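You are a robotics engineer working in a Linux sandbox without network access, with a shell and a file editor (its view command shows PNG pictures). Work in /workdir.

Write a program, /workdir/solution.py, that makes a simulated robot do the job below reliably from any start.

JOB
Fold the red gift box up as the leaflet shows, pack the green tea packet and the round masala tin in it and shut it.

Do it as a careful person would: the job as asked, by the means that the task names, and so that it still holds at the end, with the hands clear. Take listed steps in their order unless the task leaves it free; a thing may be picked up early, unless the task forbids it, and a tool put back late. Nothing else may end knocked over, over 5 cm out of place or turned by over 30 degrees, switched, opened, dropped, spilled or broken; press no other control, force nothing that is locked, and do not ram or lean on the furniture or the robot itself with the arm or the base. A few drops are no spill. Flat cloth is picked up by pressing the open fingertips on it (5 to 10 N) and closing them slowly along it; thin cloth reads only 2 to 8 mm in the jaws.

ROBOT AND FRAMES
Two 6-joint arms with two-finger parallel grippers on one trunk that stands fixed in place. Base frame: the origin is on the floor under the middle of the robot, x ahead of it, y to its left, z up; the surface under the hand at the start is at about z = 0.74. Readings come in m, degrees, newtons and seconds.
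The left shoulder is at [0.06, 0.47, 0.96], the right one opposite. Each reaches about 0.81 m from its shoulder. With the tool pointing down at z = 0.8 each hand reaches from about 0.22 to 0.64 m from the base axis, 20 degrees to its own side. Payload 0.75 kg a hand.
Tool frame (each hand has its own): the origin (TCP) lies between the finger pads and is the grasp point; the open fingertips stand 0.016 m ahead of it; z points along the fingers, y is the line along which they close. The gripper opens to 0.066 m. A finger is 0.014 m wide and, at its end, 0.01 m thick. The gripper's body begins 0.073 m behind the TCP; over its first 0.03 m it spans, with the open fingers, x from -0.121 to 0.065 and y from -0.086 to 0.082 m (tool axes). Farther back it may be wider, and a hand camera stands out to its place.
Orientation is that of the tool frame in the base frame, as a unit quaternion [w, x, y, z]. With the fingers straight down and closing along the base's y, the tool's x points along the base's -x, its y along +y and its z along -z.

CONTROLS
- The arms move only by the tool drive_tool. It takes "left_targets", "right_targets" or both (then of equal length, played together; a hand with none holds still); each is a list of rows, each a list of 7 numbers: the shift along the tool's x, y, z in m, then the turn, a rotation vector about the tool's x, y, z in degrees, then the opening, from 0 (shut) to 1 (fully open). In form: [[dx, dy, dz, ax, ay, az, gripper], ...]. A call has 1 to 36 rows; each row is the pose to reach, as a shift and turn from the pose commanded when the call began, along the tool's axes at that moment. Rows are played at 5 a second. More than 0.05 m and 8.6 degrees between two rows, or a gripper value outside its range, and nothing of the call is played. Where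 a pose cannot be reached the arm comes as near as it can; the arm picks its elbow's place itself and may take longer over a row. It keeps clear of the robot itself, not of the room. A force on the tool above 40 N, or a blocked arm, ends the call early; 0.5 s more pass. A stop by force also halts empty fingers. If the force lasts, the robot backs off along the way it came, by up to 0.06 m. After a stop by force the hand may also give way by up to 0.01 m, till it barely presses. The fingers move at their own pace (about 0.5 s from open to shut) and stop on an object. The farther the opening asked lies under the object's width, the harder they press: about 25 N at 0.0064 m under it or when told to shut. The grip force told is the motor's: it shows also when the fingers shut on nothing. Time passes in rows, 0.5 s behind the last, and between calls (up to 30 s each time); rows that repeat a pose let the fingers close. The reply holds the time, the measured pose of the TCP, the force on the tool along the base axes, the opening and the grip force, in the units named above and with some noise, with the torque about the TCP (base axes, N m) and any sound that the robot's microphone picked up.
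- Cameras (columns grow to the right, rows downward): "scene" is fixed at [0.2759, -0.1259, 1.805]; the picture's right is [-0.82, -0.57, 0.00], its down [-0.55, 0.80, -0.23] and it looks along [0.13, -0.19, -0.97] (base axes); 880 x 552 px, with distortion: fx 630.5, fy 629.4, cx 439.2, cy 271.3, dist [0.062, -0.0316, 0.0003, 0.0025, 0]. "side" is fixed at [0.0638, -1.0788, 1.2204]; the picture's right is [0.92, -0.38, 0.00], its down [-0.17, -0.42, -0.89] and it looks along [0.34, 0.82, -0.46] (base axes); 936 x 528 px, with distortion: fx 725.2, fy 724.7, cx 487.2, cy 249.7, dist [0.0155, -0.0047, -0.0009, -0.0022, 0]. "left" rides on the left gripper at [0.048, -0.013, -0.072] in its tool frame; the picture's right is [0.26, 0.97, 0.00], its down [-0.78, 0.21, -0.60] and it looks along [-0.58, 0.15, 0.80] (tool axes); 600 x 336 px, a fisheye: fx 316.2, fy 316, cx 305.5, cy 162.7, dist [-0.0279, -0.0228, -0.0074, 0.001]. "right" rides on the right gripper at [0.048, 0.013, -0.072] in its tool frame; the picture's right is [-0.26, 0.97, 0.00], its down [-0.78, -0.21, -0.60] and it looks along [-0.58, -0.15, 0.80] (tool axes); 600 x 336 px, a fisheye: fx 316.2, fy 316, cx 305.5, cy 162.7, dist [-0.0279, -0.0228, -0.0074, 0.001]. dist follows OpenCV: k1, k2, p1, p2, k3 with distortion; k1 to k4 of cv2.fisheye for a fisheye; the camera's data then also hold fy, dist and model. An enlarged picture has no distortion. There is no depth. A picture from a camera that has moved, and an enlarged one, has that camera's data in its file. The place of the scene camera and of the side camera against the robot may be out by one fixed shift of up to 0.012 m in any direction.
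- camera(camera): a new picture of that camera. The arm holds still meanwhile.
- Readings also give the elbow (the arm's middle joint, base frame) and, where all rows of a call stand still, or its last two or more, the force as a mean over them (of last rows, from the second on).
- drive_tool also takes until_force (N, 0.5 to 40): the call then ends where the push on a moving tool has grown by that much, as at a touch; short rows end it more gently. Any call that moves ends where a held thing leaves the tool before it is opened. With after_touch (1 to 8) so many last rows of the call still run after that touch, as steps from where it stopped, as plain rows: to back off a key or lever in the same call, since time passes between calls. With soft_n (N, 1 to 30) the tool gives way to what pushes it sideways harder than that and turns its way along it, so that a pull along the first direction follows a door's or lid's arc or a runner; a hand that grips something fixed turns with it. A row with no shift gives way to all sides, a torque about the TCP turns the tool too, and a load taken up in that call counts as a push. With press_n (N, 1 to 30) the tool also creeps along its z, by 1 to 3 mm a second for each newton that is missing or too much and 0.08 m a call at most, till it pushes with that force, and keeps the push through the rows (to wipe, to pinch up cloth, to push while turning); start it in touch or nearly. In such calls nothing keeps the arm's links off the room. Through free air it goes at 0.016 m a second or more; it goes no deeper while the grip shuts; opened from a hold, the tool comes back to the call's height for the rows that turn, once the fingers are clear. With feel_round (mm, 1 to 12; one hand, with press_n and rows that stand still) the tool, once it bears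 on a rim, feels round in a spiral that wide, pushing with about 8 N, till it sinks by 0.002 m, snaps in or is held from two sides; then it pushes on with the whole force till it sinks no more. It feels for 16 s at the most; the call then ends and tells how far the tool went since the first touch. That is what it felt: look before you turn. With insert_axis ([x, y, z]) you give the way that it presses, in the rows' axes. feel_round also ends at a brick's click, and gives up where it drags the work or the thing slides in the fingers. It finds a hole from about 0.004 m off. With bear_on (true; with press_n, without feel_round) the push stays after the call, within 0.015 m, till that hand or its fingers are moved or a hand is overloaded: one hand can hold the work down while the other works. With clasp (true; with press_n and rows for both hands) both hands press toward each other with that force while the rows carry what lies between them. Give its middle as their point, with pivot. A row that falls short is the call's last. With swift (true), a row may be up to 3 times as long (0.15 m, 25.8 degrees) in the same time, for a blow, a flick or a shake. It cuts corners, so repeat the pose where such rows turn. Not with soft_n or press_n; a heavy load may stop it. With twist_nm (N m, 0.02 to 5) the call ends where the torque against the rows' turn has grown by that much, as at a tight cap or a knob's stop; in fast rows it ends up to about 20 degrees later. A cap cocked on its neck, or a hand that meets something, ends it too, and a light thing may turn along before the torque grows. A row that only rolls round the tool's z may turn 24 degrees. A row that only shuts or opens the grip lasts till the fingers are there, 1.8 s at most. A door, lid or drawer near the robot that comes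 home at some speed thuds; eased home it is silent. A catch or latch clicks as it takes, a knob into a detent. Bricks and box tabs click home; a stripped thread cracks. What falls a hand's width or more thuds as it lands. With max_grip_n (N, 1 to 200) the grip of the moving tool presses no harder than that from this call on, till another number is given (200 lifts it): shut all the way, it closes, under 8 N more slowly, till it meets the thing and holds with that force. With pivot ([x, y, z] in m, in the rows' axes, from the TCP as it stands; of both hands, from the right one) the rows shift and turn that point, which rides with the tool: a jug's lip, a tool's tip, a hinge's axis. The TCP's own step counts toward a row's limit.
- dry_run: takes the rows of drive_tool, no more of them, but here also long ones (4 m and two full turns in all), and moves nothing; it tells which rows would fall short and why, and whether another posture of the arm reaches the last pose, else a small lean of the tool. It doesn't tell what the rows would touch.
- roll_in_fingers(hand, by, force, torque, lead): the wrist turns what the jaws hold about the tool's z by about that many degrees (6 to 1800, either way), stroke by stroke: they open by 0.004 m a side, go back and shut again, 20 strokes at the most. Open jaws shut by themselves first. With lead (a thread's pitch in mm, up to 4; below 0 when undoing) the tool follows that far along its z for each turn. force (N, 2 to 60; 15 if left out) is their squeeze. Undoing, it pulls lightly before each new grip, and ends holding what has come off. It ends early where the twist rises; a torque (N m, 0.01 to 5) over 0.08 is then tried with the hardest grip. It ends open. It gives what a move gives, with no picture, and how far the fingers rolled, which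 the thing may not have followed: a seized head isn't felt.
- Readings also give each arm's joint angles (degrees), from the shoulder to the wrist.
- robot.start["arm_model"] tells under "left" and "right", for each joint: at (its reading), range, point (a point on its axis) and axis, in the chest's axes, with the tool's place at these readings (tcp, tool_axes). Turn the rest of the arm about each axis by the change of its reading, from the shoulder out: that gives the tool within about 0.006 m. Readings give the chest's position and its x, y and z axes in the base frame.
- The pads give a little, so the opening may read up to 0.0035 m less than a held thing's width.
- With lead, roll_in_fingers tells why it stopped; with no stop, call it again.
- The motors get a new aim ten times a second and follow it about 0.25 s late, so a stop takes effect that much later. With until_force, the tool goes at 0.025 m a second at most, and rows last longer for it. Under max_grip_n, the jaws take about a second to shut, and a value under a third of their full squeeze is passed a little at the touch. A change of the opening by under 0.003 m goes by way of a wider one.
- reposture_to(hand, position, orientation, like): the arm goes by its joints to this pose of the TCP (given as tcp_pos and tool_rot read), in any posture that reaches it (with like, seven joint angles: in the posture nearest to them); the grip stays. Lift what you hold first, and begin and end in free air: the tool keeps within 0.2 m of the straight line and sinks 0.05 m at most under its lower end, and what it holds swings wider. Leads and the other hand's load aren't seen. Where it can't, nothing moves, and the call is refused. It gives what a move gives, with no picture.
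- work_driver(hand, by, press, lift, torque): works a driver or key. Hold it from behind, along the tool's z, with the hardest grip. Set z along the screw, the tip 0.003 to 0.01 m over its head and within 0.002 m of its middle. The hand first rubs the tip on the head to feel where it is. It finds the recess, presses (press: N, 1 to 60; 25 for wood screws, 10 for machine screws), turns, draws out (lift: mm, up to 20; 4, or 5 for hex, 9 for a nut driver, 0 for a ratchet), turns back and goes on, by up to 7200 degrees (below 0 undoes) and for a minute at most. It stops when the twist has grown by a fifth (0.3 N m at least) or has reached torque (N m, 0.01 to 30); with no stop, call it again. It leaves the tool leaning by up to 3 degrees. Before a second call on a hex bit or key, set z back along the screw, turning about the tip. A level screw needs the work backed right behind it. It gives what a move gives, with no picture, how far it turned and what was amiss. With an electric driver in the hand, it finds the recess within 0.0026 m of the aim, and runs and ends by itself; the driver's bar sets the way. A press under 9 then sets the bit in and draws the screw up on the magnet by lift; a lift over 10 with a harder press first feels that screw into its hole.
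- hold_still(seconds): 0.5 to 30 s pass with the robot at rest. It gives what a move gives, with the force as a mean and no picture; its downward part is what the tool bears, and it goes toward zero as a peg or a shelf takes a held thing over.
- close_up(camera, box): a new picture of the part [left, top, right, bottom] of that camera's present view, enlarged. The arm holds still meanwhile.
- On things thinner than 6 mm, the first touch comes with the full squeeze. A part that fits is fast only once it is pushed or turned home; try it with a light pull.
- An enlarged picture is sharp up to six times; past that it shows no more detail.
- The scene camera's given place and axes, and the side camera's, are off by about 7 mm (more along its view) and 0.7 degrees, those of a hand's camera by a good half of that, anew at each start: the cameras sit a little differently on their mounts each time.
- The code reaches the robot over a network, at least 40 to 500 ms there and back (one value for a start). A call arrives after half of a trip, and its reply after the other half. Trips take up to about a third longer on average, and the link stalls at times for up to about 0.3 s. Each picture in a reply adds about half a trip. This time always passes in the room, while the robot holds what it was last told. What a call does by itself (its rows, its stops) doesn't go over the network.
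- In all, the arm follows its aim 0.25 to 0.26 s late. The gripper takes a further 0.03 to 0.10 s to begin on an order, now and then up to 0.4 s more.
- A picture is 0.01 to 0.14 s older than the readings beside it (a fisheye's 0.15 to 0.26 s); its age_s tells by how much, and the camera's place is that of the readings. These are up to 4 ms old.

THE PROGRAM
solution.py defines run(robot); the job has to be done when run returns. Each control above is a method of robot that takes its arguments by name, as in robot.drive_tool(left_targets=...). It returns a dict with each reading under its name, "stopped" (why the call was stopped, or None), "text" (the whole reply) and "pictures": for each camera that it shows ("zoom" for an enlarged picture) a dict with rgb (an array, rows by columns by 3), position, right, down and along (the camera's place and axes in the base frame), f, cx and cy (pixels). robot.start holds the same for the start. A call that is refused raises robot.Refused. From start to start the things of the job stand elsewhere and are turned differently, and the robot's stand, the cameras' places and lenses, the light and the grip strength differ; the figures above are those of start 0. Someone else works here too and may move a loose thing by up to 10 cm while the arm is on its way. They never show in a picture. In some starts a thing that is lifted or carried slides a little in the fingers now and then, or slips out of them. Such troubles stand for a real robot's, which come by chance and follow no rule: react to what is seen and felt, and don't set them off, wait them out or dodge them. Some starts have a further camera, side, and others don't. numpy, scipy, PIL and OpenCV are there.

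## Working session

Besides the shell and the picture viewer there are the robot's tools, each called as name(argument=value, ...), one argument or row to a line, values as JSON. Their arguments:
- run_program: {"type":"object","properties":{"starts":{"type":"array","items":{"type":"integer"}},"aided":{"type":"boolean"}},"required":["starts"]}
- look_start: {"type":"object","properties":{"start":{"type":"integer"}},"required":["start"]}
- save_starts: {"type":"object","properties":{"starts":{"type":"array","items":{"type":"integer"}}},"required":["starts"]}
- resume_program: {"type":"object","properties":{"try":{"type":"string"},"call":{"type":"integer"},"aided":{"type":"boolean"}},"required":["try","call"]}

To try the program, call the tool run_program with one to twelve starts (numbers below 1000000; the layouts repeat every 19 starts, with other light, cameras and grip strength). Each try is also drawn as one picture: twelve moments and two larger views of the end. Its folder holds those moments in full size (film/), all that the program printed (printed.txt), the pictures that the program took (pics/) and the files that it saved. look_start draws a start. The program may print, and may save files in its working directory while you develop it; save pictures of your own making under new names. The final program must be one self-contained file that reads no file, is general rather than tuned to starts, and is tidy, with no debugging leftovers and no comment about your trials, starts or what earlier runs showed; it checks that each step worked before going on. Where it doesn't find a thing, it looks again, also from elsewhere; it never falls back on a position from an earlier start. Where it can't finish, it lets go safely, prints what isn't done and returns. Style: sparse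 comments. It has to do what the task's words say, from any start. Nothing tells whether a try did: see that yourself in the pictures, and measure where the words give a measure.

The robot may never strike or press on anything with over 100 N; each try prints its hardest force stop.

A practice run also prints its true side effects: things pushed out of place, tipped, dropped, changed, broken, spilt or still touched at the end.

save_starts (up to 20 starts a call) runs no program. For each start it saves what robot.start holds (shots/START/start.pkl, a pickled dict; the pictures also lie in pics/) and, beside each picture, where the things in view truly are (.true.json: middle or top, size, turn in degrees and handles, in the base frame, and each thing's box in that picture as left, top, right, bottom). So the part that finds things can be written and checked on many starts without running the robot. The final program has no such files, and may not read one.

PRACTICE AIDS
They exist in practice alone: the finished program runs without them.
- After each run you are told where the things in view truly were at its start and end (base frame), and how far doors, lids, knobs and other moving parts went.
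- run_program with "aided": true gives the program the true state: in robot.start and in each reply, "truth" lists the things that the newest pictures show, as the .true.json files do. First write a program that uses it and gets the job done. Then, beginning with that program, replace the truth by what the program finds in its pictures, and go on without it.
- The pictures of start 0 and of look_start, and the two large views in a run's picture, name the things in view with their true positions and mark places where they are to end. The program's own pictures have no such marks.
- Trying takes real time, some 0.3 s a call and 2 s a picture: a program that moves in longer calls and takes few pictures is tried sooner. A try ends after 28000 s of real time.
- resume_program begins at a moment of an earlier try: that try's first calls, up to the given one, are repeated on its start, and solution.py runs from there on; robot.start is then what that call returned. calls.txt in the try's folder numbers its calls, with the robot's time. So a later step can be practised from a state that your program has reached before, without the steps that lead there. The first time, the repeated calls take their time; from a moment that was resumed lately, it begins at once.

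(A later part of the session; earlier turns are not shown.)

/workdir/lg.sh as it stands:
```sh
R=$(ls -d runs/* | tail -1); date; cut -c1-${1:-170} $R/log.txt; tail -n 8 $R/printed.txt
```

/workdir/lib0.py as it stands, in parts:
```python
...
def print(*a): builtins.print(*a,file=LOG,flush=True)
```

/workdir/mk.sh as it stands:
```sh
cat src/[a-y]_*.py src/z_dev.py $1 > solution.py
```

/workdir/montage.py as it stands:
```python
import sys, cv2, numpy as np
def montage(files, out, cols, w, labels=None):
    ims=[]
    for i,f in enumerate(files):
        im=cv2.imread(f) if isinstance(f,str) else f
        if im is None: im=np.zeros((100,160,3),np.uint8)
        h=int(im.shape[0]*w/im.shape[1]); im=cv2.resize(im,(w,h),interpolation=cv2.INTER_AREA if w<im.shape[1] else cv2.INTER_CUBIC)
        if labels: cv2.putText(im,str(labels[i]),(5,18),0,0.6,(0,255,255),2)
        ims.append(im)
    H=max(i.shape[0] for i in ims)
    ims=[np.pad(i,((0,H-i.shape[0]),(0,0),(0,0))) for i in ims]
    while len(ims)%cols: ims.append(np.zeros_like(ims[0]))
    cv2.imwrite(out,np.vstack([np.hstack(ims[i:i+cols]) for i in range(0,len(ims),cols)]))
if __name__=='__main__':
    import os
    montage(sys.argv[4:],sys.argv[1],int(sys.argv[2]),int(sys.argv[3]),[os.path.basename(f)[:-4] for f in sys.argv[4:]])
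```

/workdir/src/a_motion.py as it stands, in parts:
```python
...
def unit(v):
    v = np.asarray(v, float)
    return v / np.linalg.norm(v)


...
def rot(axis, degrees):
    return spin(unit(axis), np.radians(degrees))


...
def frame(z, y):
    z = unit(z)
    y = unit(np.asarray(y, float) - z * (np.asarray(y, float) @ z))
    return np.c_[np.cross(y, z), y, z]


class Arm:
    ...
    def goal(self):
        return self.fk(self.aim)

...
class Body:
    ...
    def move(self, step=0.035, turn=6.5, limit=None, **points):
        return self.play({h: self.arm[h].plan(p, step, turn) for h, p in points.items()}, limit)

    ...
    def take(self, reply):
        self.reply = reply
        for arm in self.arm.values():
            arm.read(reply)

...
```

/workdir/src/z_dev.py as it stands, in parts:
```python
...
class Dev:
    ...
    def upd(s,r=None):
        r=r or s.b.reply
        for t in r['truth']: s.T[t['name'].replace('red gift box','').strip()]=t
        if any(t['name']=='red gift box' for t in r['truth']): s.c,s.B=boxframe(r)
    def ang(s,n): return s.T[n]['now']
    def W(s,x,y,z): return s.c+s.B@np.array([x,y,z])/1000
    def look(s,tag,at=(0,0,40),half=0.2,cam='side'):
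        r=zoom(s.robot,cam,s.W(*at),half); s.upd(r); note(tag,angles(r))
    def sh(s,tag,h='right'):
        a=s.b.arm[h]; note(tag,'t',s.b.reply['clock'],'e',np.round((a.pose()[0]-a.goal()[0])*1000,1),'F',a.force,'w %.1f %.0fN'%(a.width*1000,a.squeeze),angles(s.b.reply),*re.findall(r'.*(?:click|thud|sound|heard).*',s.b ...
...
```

resume_program(
  try="019_start16",
  call=46,
  aided=true,
)

```text
start 16: the program ran to its end; ended at 283 s after 23 calls; force stops 0; side effects: none; picture: runs/020_start16/film.png
truly, at the start (base frame, m): red gift box middle [0.384, -0.132, 0.747], turned -90.0 degrees; green tea packet middle [0.448, 0.246, 0.754], turned 20.0 degrees; red gift box inside top [0.388, -0.132, 0.748], turned -90.0 degrees; round masala tin middle [0.346, 0.259, 0.754], turned 31.0 degrees; red gift box front wall middle [0.299, -0.132, 0.747], turned to 0.0 degrees (shut 90.0, open 0.0); red gift box right front ear middle [0.301, -0.24, 0.747], turned to -0.0 degrees (shut 90.0, open 0.0); red gift box left front ear middle [0.301, -0.024, 0.747], turned to -0.0 degrees (shut 90.0, open 0.0); red gift box left inner wall middle [0.384, 0.045, 0.747], turned to -0.0 degrees (shut 90.0, open 0.0); red gift box right outer wall middle [0.384, -0.247, 0.747], turned to 0.0 degrees (shut 90.0, open 0.0); red gift box left outer wall middle [0.384, -0.017, 0.747], turned to 0.0 degrees (shut 90.0, open 0.0); grey work board middle [0.457, -0.132, 0.743], turned -90.0 degrees; red gift box back wall middle [0.469, -0.132, 0.747], turned to -0.0 degrees (shut 90.0, open 0.0); red gift box left wall top middle [0.384, 0.014, 0.747], turned to -0.0 degrees (shut 90.0, open 0.0); red gift box right wall top middle [0.384, -0.278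, 0.747], turned to -0.0 degrees (shut 90.0, open 0.0); red gift box right back ear middle [0.467, -0.24, 0.747], turned to 0.0 degrees (shut 90.0, open 0.0); red gift box left back ear middle [0.467, -0.024, 0.747], turned to 0.0 degrees (shut 90.0, open 0.0)
truly, at the end (base frame, m): red gift box middle [0.41, -0.137, 0.747], turned -95.0 degrees; green tea packet middle [0.448, 0.246, 0.754], turned 20.0 degrees; red gift box inside top [0.414, -0.138, 0.748], turned -95.0 degrees; round masala tin middle [0.346, 0.259, 0.754], turned 31.0 degrees; red gift box front wall middle [0.35, -0.132, 0.775], turned to 82.0 degrees (shut 90.0, open 0.0); red gift box right front ear middle [0.341, -0.24, 0.774], turned to -0.7 degrees (shut 90.0, open 0.0); red gift box right outer wall middle [0.4, -0.252, 0.747], turned to 0.1 degrees (shut 90.0, open 0.0); grey work board middle [0.457, -0.132, 0.743], turned -90.0 degrees; red gift box right wall top middle [0.398, -0.283, 0.747], turned to -0.0 degrees (shut 90.0, open 0.0); red gift box left front ear middle [0.359, -0.024, 0.774], turned to -0.7 degrees (shut 90.0, open 0.0); red gift box right inner wall middle [0.395, -0.314, 0.747], turned to -0.0 degrees (shut 90.0, open 0.0); red gift box back wall middle [0.495, -0.144, 0.747], turned to -0.0 degrees (shut 90.0, open 0.0); red gift box right back ear middle [0.484, -0.252, 0.747], turned to 0.2 degrees (shut 90.0, open 0.0); red gift box left outer wall middle [0.42, -0.023, 0.747], turned to 0.0 degrees (shut 90.0, open 0.0); red gift box left wall top middle [0.423, 0.009, 0.747], turned to -0.0 degrees (shut 90.0, open 0.0); red gift box left back ear middle [0.502, -0.037, 0.747], turned to 0.3 degrees (shut 90.0, open 0.0)
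truly, parts that move: red gift box front wall turns from 90 (shut) to 0 (open) degrees: 0 at the start, 0 to 137.8 on the way, 82 at the end; red gift box right front ear turns from 90 (shut) to 0 (open) degrees: -0 at the start, -0.7 to 0.1 on the way, -0.7 at the end; red gift box left front ear turns from 90 (shut) to 0 (open) degrees: -0 at the start, -0.7 to -0 on the way, -0.7 at the end; red gift box left inner wall turns from 90 (shut) to 0 (open) degrees: -0 at the start, -0 to -0 on the way, -0 at the end; red gift box right outer wall turns from 90 (shut) to 0 (open) degrees: 0 at the start, 0 to 0.2 on the way, 0.1 at the end; red gift box left outer wall turns from 90 (shut) to 0 (open) degrees: 0 at the start, 0 to 0.4 on the way, 0 at the end; red gift box back wall turns from 90 (shut) to 0 (open) degrees: -0 at the start, -0.5 to -0 on the way, -0 at the end; red gift box left wall top turns from 90 (shut) to 0 (open) degrees: -0 at the start, -0 to -0 on the way, -0 at the end
```

```bash
cd /workdir && sh lg.sh 400
```

```text
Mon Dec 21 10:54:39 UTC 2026
bent t 110.9 e [4.1 2.4 0.3] F [-5.7 -4.   6.4] w 1.9 17N fw=120 box [0.365, -0.13, 0.747] yaw -93.0 tilt 0
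free 120 0 t 114.3 e [ 2.8 -0.9 -2.1] F [2.1 1.6 1.2] w 44.7 0N fw=71 box [0.368, -0.131, 0.747] yaw -94.0 tilt 0
bent t 119.2 e [ 2.3  2.1 -1. ] F [-5.9 -3.7  6.6] w 1.8 17N fw=120 box [0.373, -0.131, 0.747] yaw -94.0 tilt 0
free 120 0 t 122.5 e [ 3.1 -1.2 -3.5] F [1.  2.2 1.2] w 44.5 0N fw=71 box [0.379, -0.133, 0.747] yaw -94.0 tilt 0
bent t 127.3 e [ 3.2  2.4 -0.6] F [-5.9 -3.9  6.2] w 1.6 17N fw=120 box [0.384, -0.133, 0.747] yaw -94.0 tilt 0
free 120 5 t 136.3 e [ 2.4 -0.7 -4.2] F [1.8 1.1 0.8] w 44.9 0N fw=71 box [0.388, -0.134, 0.747] yaw -94.0 tilt 0
bent t 141.2 e [ 0.8  2.5 -1.4] F [-5.7 -3.1  5.5] w 2.1 17N fw=120 box [0.391, -0.134, 0.747] yaw -94.0 tilt 0
free 120 30 t 175.2 e [ 3.5 -0.5 -3.2] F [ 3.4  2.2 -0.5] w 44.6 0N fw=71 box [0.398, -0.135, 0.747] yaw -94.0 tilt 0
bent t 179.9 e [ 1.7  2.8 -0.7] F [-7.4 -4.1  5.9] w 1.7 17N fw=121 box [0.401, -0.134, 0.747] yaw -94.0 tilt 0
free 120 60 t 244.7 e [ 2.6 -0.6 -3.3] F [ 3.7  4.2 -2.3] w 44.6 0N fw=72 box [0.406, -0.135, 0.747] yaw -94.0 tilt 0
bent t 249.4 e [ 1.4  2.9 -1.4] F [-7.9 -4.9  7.5] w 1.6 17N fw=137 box [0.41, -0.136, 0.747] yaw -94.0 tilt 0
free 136 30 t 283.4 e [ 2.9 -0.4 -3. ] F [ 5.4  4.8 -2.2] w 45.4 0N fw=82 lfe=-1 rfe=-1 box [0.41, -0.137, 0.747] yaw -95.0 tilt 0
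```

```bash
cd /workdir
python3 - <<'EOF'
import json,glob
for n in range(19):
    T={}
    for f in glob.glob(f'/workdir/shots/{n}/pics/*.true.json'):
        for t in json.load(open(f))['things']: T[t['name']]=t
    g=lambda k:(T[k]['centre'][:2],T[k]['yaw']) if k in T else None
    print(n,*[g(k) for k in ('grey work board','red gift box','green tea packet','round masala tin')],[k for k in T if 'gift' not in k and k not in ('grey work board','green tea packet','round masala tin')])
EOF
python3 montage.py v/m.png 3 600 $(for n in 10 13 6 15 3 8; do echo shots/$n/pics/000_scene.png; done)
```

```text
0 ([0.31, -0.402], -135.0) ([0.369, -0.361], 130.0) ([0.541, -0.13], 113.0) ([0.395, -0.048], 16.0) []
1 ([0.454, -0.11], -90.0) ([0.402, -0.178], -112.0) ([0.342, 0.217], -12.0) ([0.544, 0.171], 52.0) []
2 ([0.398, -0.111], -90.0) ([0.325, -0.111], -90.0) ([0.382, 0.158], 99.0) ([0.373, 0.263], -116.0) []
3 ([0.457, -0.132], -90.0) ([0.384, -0.132], -90.0) ([0.422, 0.133], -43.0) ([0.309, 0.208], 61.0) []
4 ([0.453, -0.003], -91.0) ([0.424, -0.071], -139.0) ([0.298, 0.289], -87.0) ([0.539, 0.296], 106.0) []
5 ([0.407, -0.082], -90.0) ([0.374, -0.143], -131.0) ([0.484, 0.201], 13.0) ([0.381, 0.235], -171.0) []
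6 ([0.409, -0.08], -90.0) ([0.413, -0.12], 21.0) ([0.438, 0.198], -87.0) ([0.31, 0.322], 73.0) []
7 ([0.407, -0.082], -90.0) ([0.388, -0.01], -141.0) ([0.297, 0.306], -74.0) ([0.416, 0.219], 25.0) []
8 ([0.407, -0.082], -90.0) ([0.334, -0.082], -90.0) ([0.38, 0.274], 69.0) ([0.467, 0.152], 158.0) []
9 ([0.402, -0.091], -90.0) ([0.329, -0.091], -90.0) ([0.486, 0.255], -151.0) ([0.279, 0.3], -100.0) []
10 ([0.371, -0.204], -135.0) ([0.303, -0.187], -158.0) ([0.579, 0.129], 48.0) ([0.47, 0.064], -68.0) []
11 ([0.406, -0.134], -90.0) ([0.348, -0.203], -70.0) ([0.442, 0.135], 155.0) ([0.287, 0.202], -25.0) []
12 ([0.445, -0.137], -90.0) ([0.376, -0.108], -92.0) ([0.475, 0.213], -149.0) ([0.279, 0.193], -99.0) []
13 ([0.285, -0.427], -135.0) ([0.417, -0.319], 160.0) ([0.522, -0.112], 139.0) ([0.407, -0.055], 90.0) []
14 ([0.456, -0.117], -90.0) ([0.383, -0.117], -90.0) ([0.533, 0.209], -119.0) ([0.321, 0.224], -46.0) []
15 ([0.453, -0.165], -89.0) ([0.458, -0.163], 153.0) ([0.392, 0.211], 59.0) ([0.31, 0.088], 177.0) []
16 ([0.457, -0.132], -90.0) ([0.384, -0.132], -90.0) ([0.448, 0.246], 20.0) ([0.346, 0.259], 31.0) []
17 ([0.457, -0.032], -90.0) ([0.391, -0.117], -97.0) ([0.513, 0.208], 26.0) ([0.313, 0.237], -161.0) []
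18 ([0.457, -0.132], -90.0) ([0.384, -0.132], -90.0) ([0.296, 0.219], 112.0) ([0.542, 0.13], -76.0) []
```

View /workdir/v/m.png

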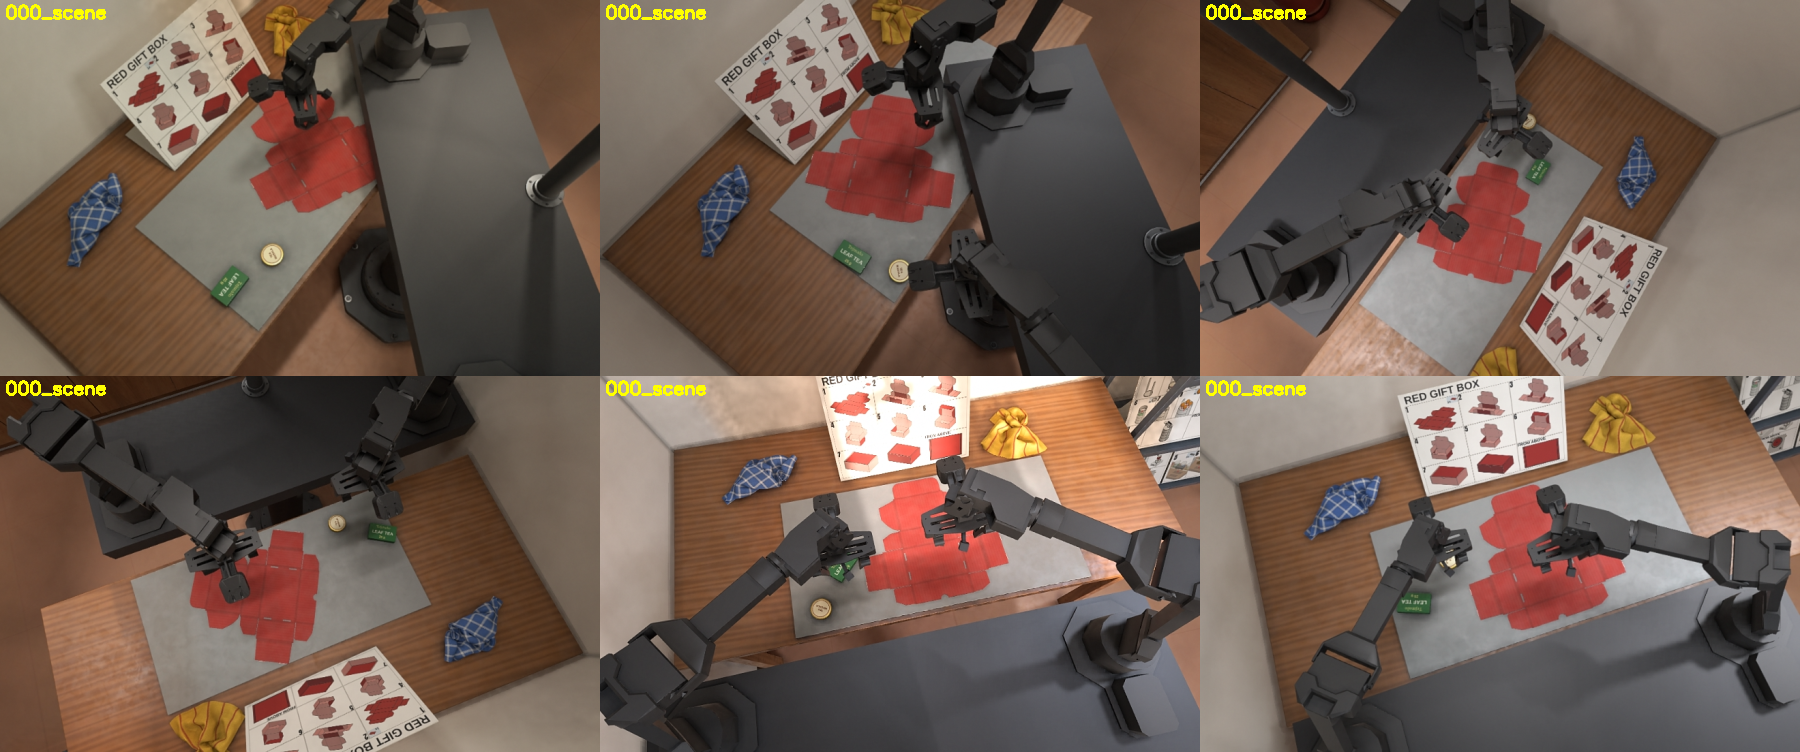

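```bash
cd /workdir && cat >> src/z_dev.py <<'EOF'
def sind(a): return np.sin(np.radians(a))
def cosd(a): return np.cos(np.radians(a))
def aimed(z,x):
    z=unit(z); return frame(z,np.cross(z,x))
def p1(d,o,u,xdir,L,phi0,phi1,N=24,P=8,h='right'):
    b=d.b; a=b.arm[h]; ax=np.cross(u,Z); R0=aimed(-Z,xdir); R0=frame(-Z,u*np.sign(R0[:,1]@u))
    dd=min(9,(66-L*cosd(phi0))/2+1)
    def at(lam,w,N,g=None,up=0):
        S=rot(ax,lam)
        return (o+(-u*(dd+10)+S@u*(w/2+10)+up*Z)/1000,S@R0,(w if g is None else g)/1000,-N*Z)
    flat=phi0<4
    lam=-2.3 if flat else 2
    b.move(**{h:[at(lam,66,0,up=70),at(lam,66,0,up=15)]},step=0.025,limit=200)
    b.move(**{h:[at(lam,66,0,up=2),at(lam,66,N/3,up=1),at(lam,66,N,up=1),at(lam,66,N,up=1)]},step=0.004); out=[]
    T=lambda: np.dot(b.reply[h+'_wrist_torque'],ax)
    if flat:
        out.append('%.2f'%T())
        while lam<1 and T()>0.55:
            lam+=0.25; b.move(**{h:[at(lam,66,N,up=1)]}); out.append('%.2f'%T())
        gap=66-L-dd; dd-=gap-1
        w=66-gap+1
    else: w=L*cosd(phi0)+dd
    b.move(**{h:[at(lam,w,N,w-9,up=1)]*5},limit=P); d.sh('closed %s'%out,h)
    dd=a.width*1000+.5-L*cosd(phi0) if not flat else dd
    E=lambda f: np.array([dd+10+L*cosd(f),L*sind(f)-1])
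    s=E(phi0)@[-sind(lam),cosd(lam)]; rows=[]
    for f in np.linspace(phi0,phi1,int((phi1-phi0)/5)+2)[1:]:
        e=E(f); n=np.linalg.norm(e); lam=np.degrees(np.arctan2(e[1],e[0])-np.arcsin(s/n)); w=np.sqrt(n*n-s*s)-10
        rows.append(at(lam,w,N*.7,max(w-10,0)))
    b.move(**{h:rows}); d.sh('lean %.0f w %.0f'%(lam,w),h)
    b.move(**{h:[at(lam,w,5),at(lam,(w+66)/2,5),at(lam,66,5),at(lam,66,0,up=5),at(lam,66,0,up=10)]},limit=200)
    p,R=a.goal(); b.move(**{h:[(p-0.04*R[:,2],R)]},step=0.02); d.sh('away',h); d.upd()
EOF
cat > e13.py <<'EOF'
def run(robot):
    d=Dev(robot); b=d.b; a=d.r; ear='right back ear'
    d.look('0')
    for phi1 in (45,70):
        p1(d,d.W(83.3,79+2.5,2),d.B[:,0],-d.B[:,1],52,d.ang(ear),phi1,N=24 if d.ang(ear)<4 else 14)
        if d.ang(ear)>24: break
    d.look('ear',(100,80,20),.15)
    B=d.B; H=d.W(83.3,56+2.5,1); x=B[:,0]
    def hold(phi,eps,g,back=0,gam=40,N=0):
        t=B@[0,cosd(phi),sind(phi)]; n=B@[0,-sind(phi),cosd(phi)]; e=cosd(eps)*x+sind(eps)*n
        z=-(cosd(gam)*e+sind(gam)*t)
        return (H+(33*t+28*e-back*z)/1000,aimed(z,-t),g/1000,-N*Z)
    e0=d.ang(ear)
    def entry(back,g):
        p,R,g,N=hold(0,55,g,back); q=hold(0,e0+8,g)[0]-hold(0,55,g)[0]
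        return p+q,R,g,N
    b.move(right=[entry(70,44),entry(35,44)]); b.move(right=[entry(0,44)],step=.01); d.sh('entry'); d.look('entry',(100,80,20),.15)
    b.move(right=[hold(0,e0+8+(47-e0)*t,44*(1-t))[:1]+(None,.044*(1-t)) for t in (.25,.5,.75,1,1,1)]); d.sh('shut')
    for ph,ep in ((15,52),(30,45),(60,25),(80,5),(95,-5),(115,-9),(130,-12)):
        b.move(right=[hold(ph,ep,0,N=1)],turn=5); d.sh('%d %d'%(ph,ep))
        if ph in (60,130): d.look('',(50,50,60),.3)
    b.take(robot.hold_still(seconds=4))
    b.move(right=[hold(115,-9,0),hold(95,-5,0),hold(78,0,0),hold(78,0,20),hold(78,0,40),hold(78,0,40,back=50)]); d.sh('free'); d.look('end',(50,50,60),.3)
EOF
sh mk.sh e13.py
```

```text
(no output)
```

run_program(
  starts=[16],
  aided=true,
)

```text
start 16: the program crashed; ended at 30 s after 18 calls; force stops 0; side effects: none; picture: runs/021_start16/film.png
truly, at the start (base frame, m): red gift box middle [0.384, -0.132, 0.747], turned -90.0 degrees; green tea packet middle [0.448, 0.246, 0.754], turned 20.0 degrees; red gift box inside top [0.388, -0.132, 0.748], turned -90.0 degrees; round masala tin middle [0.346, 0.259, 0.754], turned 31.0 degrees; red gift box front wall middle [0.299, -0.132, 0.747], turned to 0.0 degrees (shut 90.0, open 0.0); red gift box right front ear middle [0.301, -0.24, 0.747], turned to -0.0 degrees (shut 90.0, open 0.0); red gift box left front ear middle [0.301, -0.024, 0.747], turned to -0.0 degrees (shut 90.0, open 0.0); red gift box left inner wall middle [0.384, 0.045, 0.747], turned to -0.0 degrees (shut 90.0, open 0.0); red gift box right outer wall middle [0.384, -0.247, 0.747], turned to 0.0 degrees (shut 90.0, open 0.0); red gift box left outer wall middle [0.384, -0.017, 0.747], turned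 to 0.0 degrees (shut 90.0, open 0.0); grey work board middle [0.457, -0.132, 0.743], turned -90.0 degrees; red gift box back wall middle [0.469, -0.132, 0.747], turned to -0.0 degrees (shut 90.0, open 0.0); red gift box left wall top middle [0.384, 0.014, 0.747], turned to -0.0 degrees (shut 90.0, open 0.0); red gift box right wall top middle [0.384, -0.278, 0.747], turned to -0.0 degrees (shut 90.0, open 0.0); red gift box right back ear middle [0.467, -0.24, 0.747], turned to 0.0 degrees (shut 90.0, open 0.0); red gift box left back ear middle [0.467, -0.024, 0.747], turned to 0.0 degrees (shut 90.0, open 0.0)
truly, at the end (base frame, m): red gift box middle [0.385, -0.132, 0.747], turned -91.0 degrees; green tea packet middle [0.448, 0.246, 0.754], turned 20.0 degrees; red gift box inside top [0.389, -0.132, 0.748], turned -91.0 degrees; round masala tin middle [0.346, 0.259, 0.754], turned 31.0 degrees; red gift box right back ear middle [0.467, -0.237, 0.76], turned to 32.1 degrees (shut 90.0, open 0.0); red gift box back wall middle [0.47, -0.133, 0.747], turned to -0.0 degrees (shut 90.0, open 0.0); grey work board middle [0.457, -0.132, 0.743], turned -90.0 degrees; red gift box right outer wall middle [0.384, -0.247, 0.747], turned to 0.0 degrees (shut 90.0, open 0.0); red gift box right lid wing middle [0.555, -0.233, 0.747], turned to 0.5 degrees (shut 90.0, open 0.0); red gift box lid middle [0.554, -0.134, 0.747], turned to 0.0 degrees (shut 90.0, open 0.0); red gift box right wall top middle [0.383, -0.278, 0.747], turned to -0.0 degrees (shut 90.0, open 0.0); red gift box right inner wall middle [0.383, -0.309, 0.747], turned to -0.0 degrees (shut 90.0, open 0.0); red gift box right front ear middle [0.3, -0.239, 0.747], turned to 0.0 degrees (shut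 90.0, open 0.0); red gift box left back ear middle [0.47, -0.025, 0.747], turned to 0.1 degrees (shut 90.0, open 0.0); red gift box front wall middle [0.301, -0.13, 0.747], turned to 0.0 degrees (shut 90.0, open 0.0); red gift box tuck flap middle [0.635, -0.135, 0.747], turned to -0.0 degrees (shut 90.0, open 0.0)
truly, parts that move: red gift box front wall turns from 90 (shut) to 0 (open) degrees: 0 at the start, 0 to 0 on the way, 0 at the end; red gift box right front ear turns from 90 (shut) to 0 (open) degrees: -0 at the start, -0 to -0 on the way, 0 at the end; red gift box left front ear turns from 90 (shut) to 0 (open) degrees: -0 at the start, -0 to -0 on the way, -0 at the end; red gift box left inner wall turns from 90 (shut) to 0 (open) degrees: -0 at the start, -0 to -0 on the way, -0 at the end; red gift box right outer wall turns from 90 (shut) to 0 (open) degrees: 0 at the start, 0 to 0.1 on the way, 0 at the end; red gift box left outer wall turns from 90 (shut) to 0 (open) degrees: 0 at the start, 0 to 0 on the way, 0 at the end; red gift box back wall turns from 90 (shut) to 0 (open) degrees: -0 at the start, -0 to 0.1 on the way, -0 at the end; red gift box left wall top turns from 90 (shut) to 0 (open) degrees: -0 at the start, -0 to -0 on the way, -0 at the end
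Traceback (most recent call last):
  File "solution.py", line 312, in run
    b.move(right=[entry(70,44),entry(35,44)]); b.move(right=[entry(0,44)],step=.01); d.sh('entry'); d.look('entry',(100,80,20),.15)
    ~~~~~~^^^^^^^^^^^^^^^^^^^^^^^^^^^^^^^^^^^
  File "solution.py", line 160, in move
    return self.play({h: self.arm[h].plan(p, step, turn) for h, p in points.items()}, limit)
                         ~~~~~~~~~~~~~~~~^^^^^^^^^^^^^^^
  File "solution.py", line 139, in plan
    raise Trouble("the %s hand can't reach %s" % (self.hand, np.round(p0 + (p - p0) * t, 3)))
<run_path>.Trouble: the right hand can't reach [ 0.519 -0.27   0.809]
```

```bash
cd /workdir && sh lg.sh 200; R=$(ls -d runs/* | tail -1); python3 montage.py v/m.png 2 700 $(ls $R/pics/*zoom.png | tail -4)
```

```text
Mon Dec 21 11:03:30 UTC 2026
0  box [0.384, -0.132, 0.747] yaw -90.0 tilt 0
closed ['1.22', '0.88', '0.83', '0.85', '0.07'] t 11.1 e [-0. -1.  1.] F [ 2.5  1.1 20. ] w 58.5 5N  box [0.384, -0.138, 0.747] yaw -90.0 tilt 0
lean 35 w 51 t 14.3 e [ 2.6 -2.7 -0.2] F [ -8.9 -10.5  24.4] w 53.5 6N rbe=44 box [0.387, -0.134, 0.747] yaw -91.0 tilt 0
away t 17.1 e [-2.6  0.3 -6.2] F [-4.4 -5.3 -1.2] w 65.9 0N rbe=18 box [0.386, -0.134, 0.747] yaw -91.0 tilt 0
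closed [] t 23.4 e [0.2 0.1 0.2] F [-0.8 -0.8 16.7] w 57.2 8N rbe=18 box [0.386, -0.134, 0.747] yaw -91.0 tilt 0
lean 41 w 49 t 26.6 e [2.  0.3 0.6] F [-6.9 -8.1 17.4] w 48.1 6N rbe=69 box [0.386, -0.133, 0.747] yaw -91.0 tilt 0
away t 29.4 e [-0.6  2.8 -3.5] F [-9.  -8.9  1.8] w 66.0 0N rbe=32 box [0.385, -0.132, 0.747] yaw -91.0 tilt 0
ear rbe=32 box [0.385, -0.132, 0.747] yaw -91.0 tilt 0
    b.move(right=[entry(70,44),entry(35,44)]); b.move(right=[entry(0,44)],step=.01); d.sh('entry'); d.look('entry',(100,80,20),.15)
    ~~~~~~^^^^^^^^^^^^^^^^^^^^^^^^^^^^^^^^^^^
  File "solution.py", line 160, in move
    return self.play({h: self.arm[h].plan(p, step, turn) for h, p in points.items()}, limit)
                         ~~~~~~~~~~~~~~~~^^^^^^^^^^^^^^^
  File "solution.py", line 139, in plan
    raise Trouble("the %s hand can't reach %s" % (self.hand, np.round(p0 + (p - p0) * t, 3)))
<run_path>.Trouble: the right hand can't reach [ 0.519 -0.27   0.809]
```

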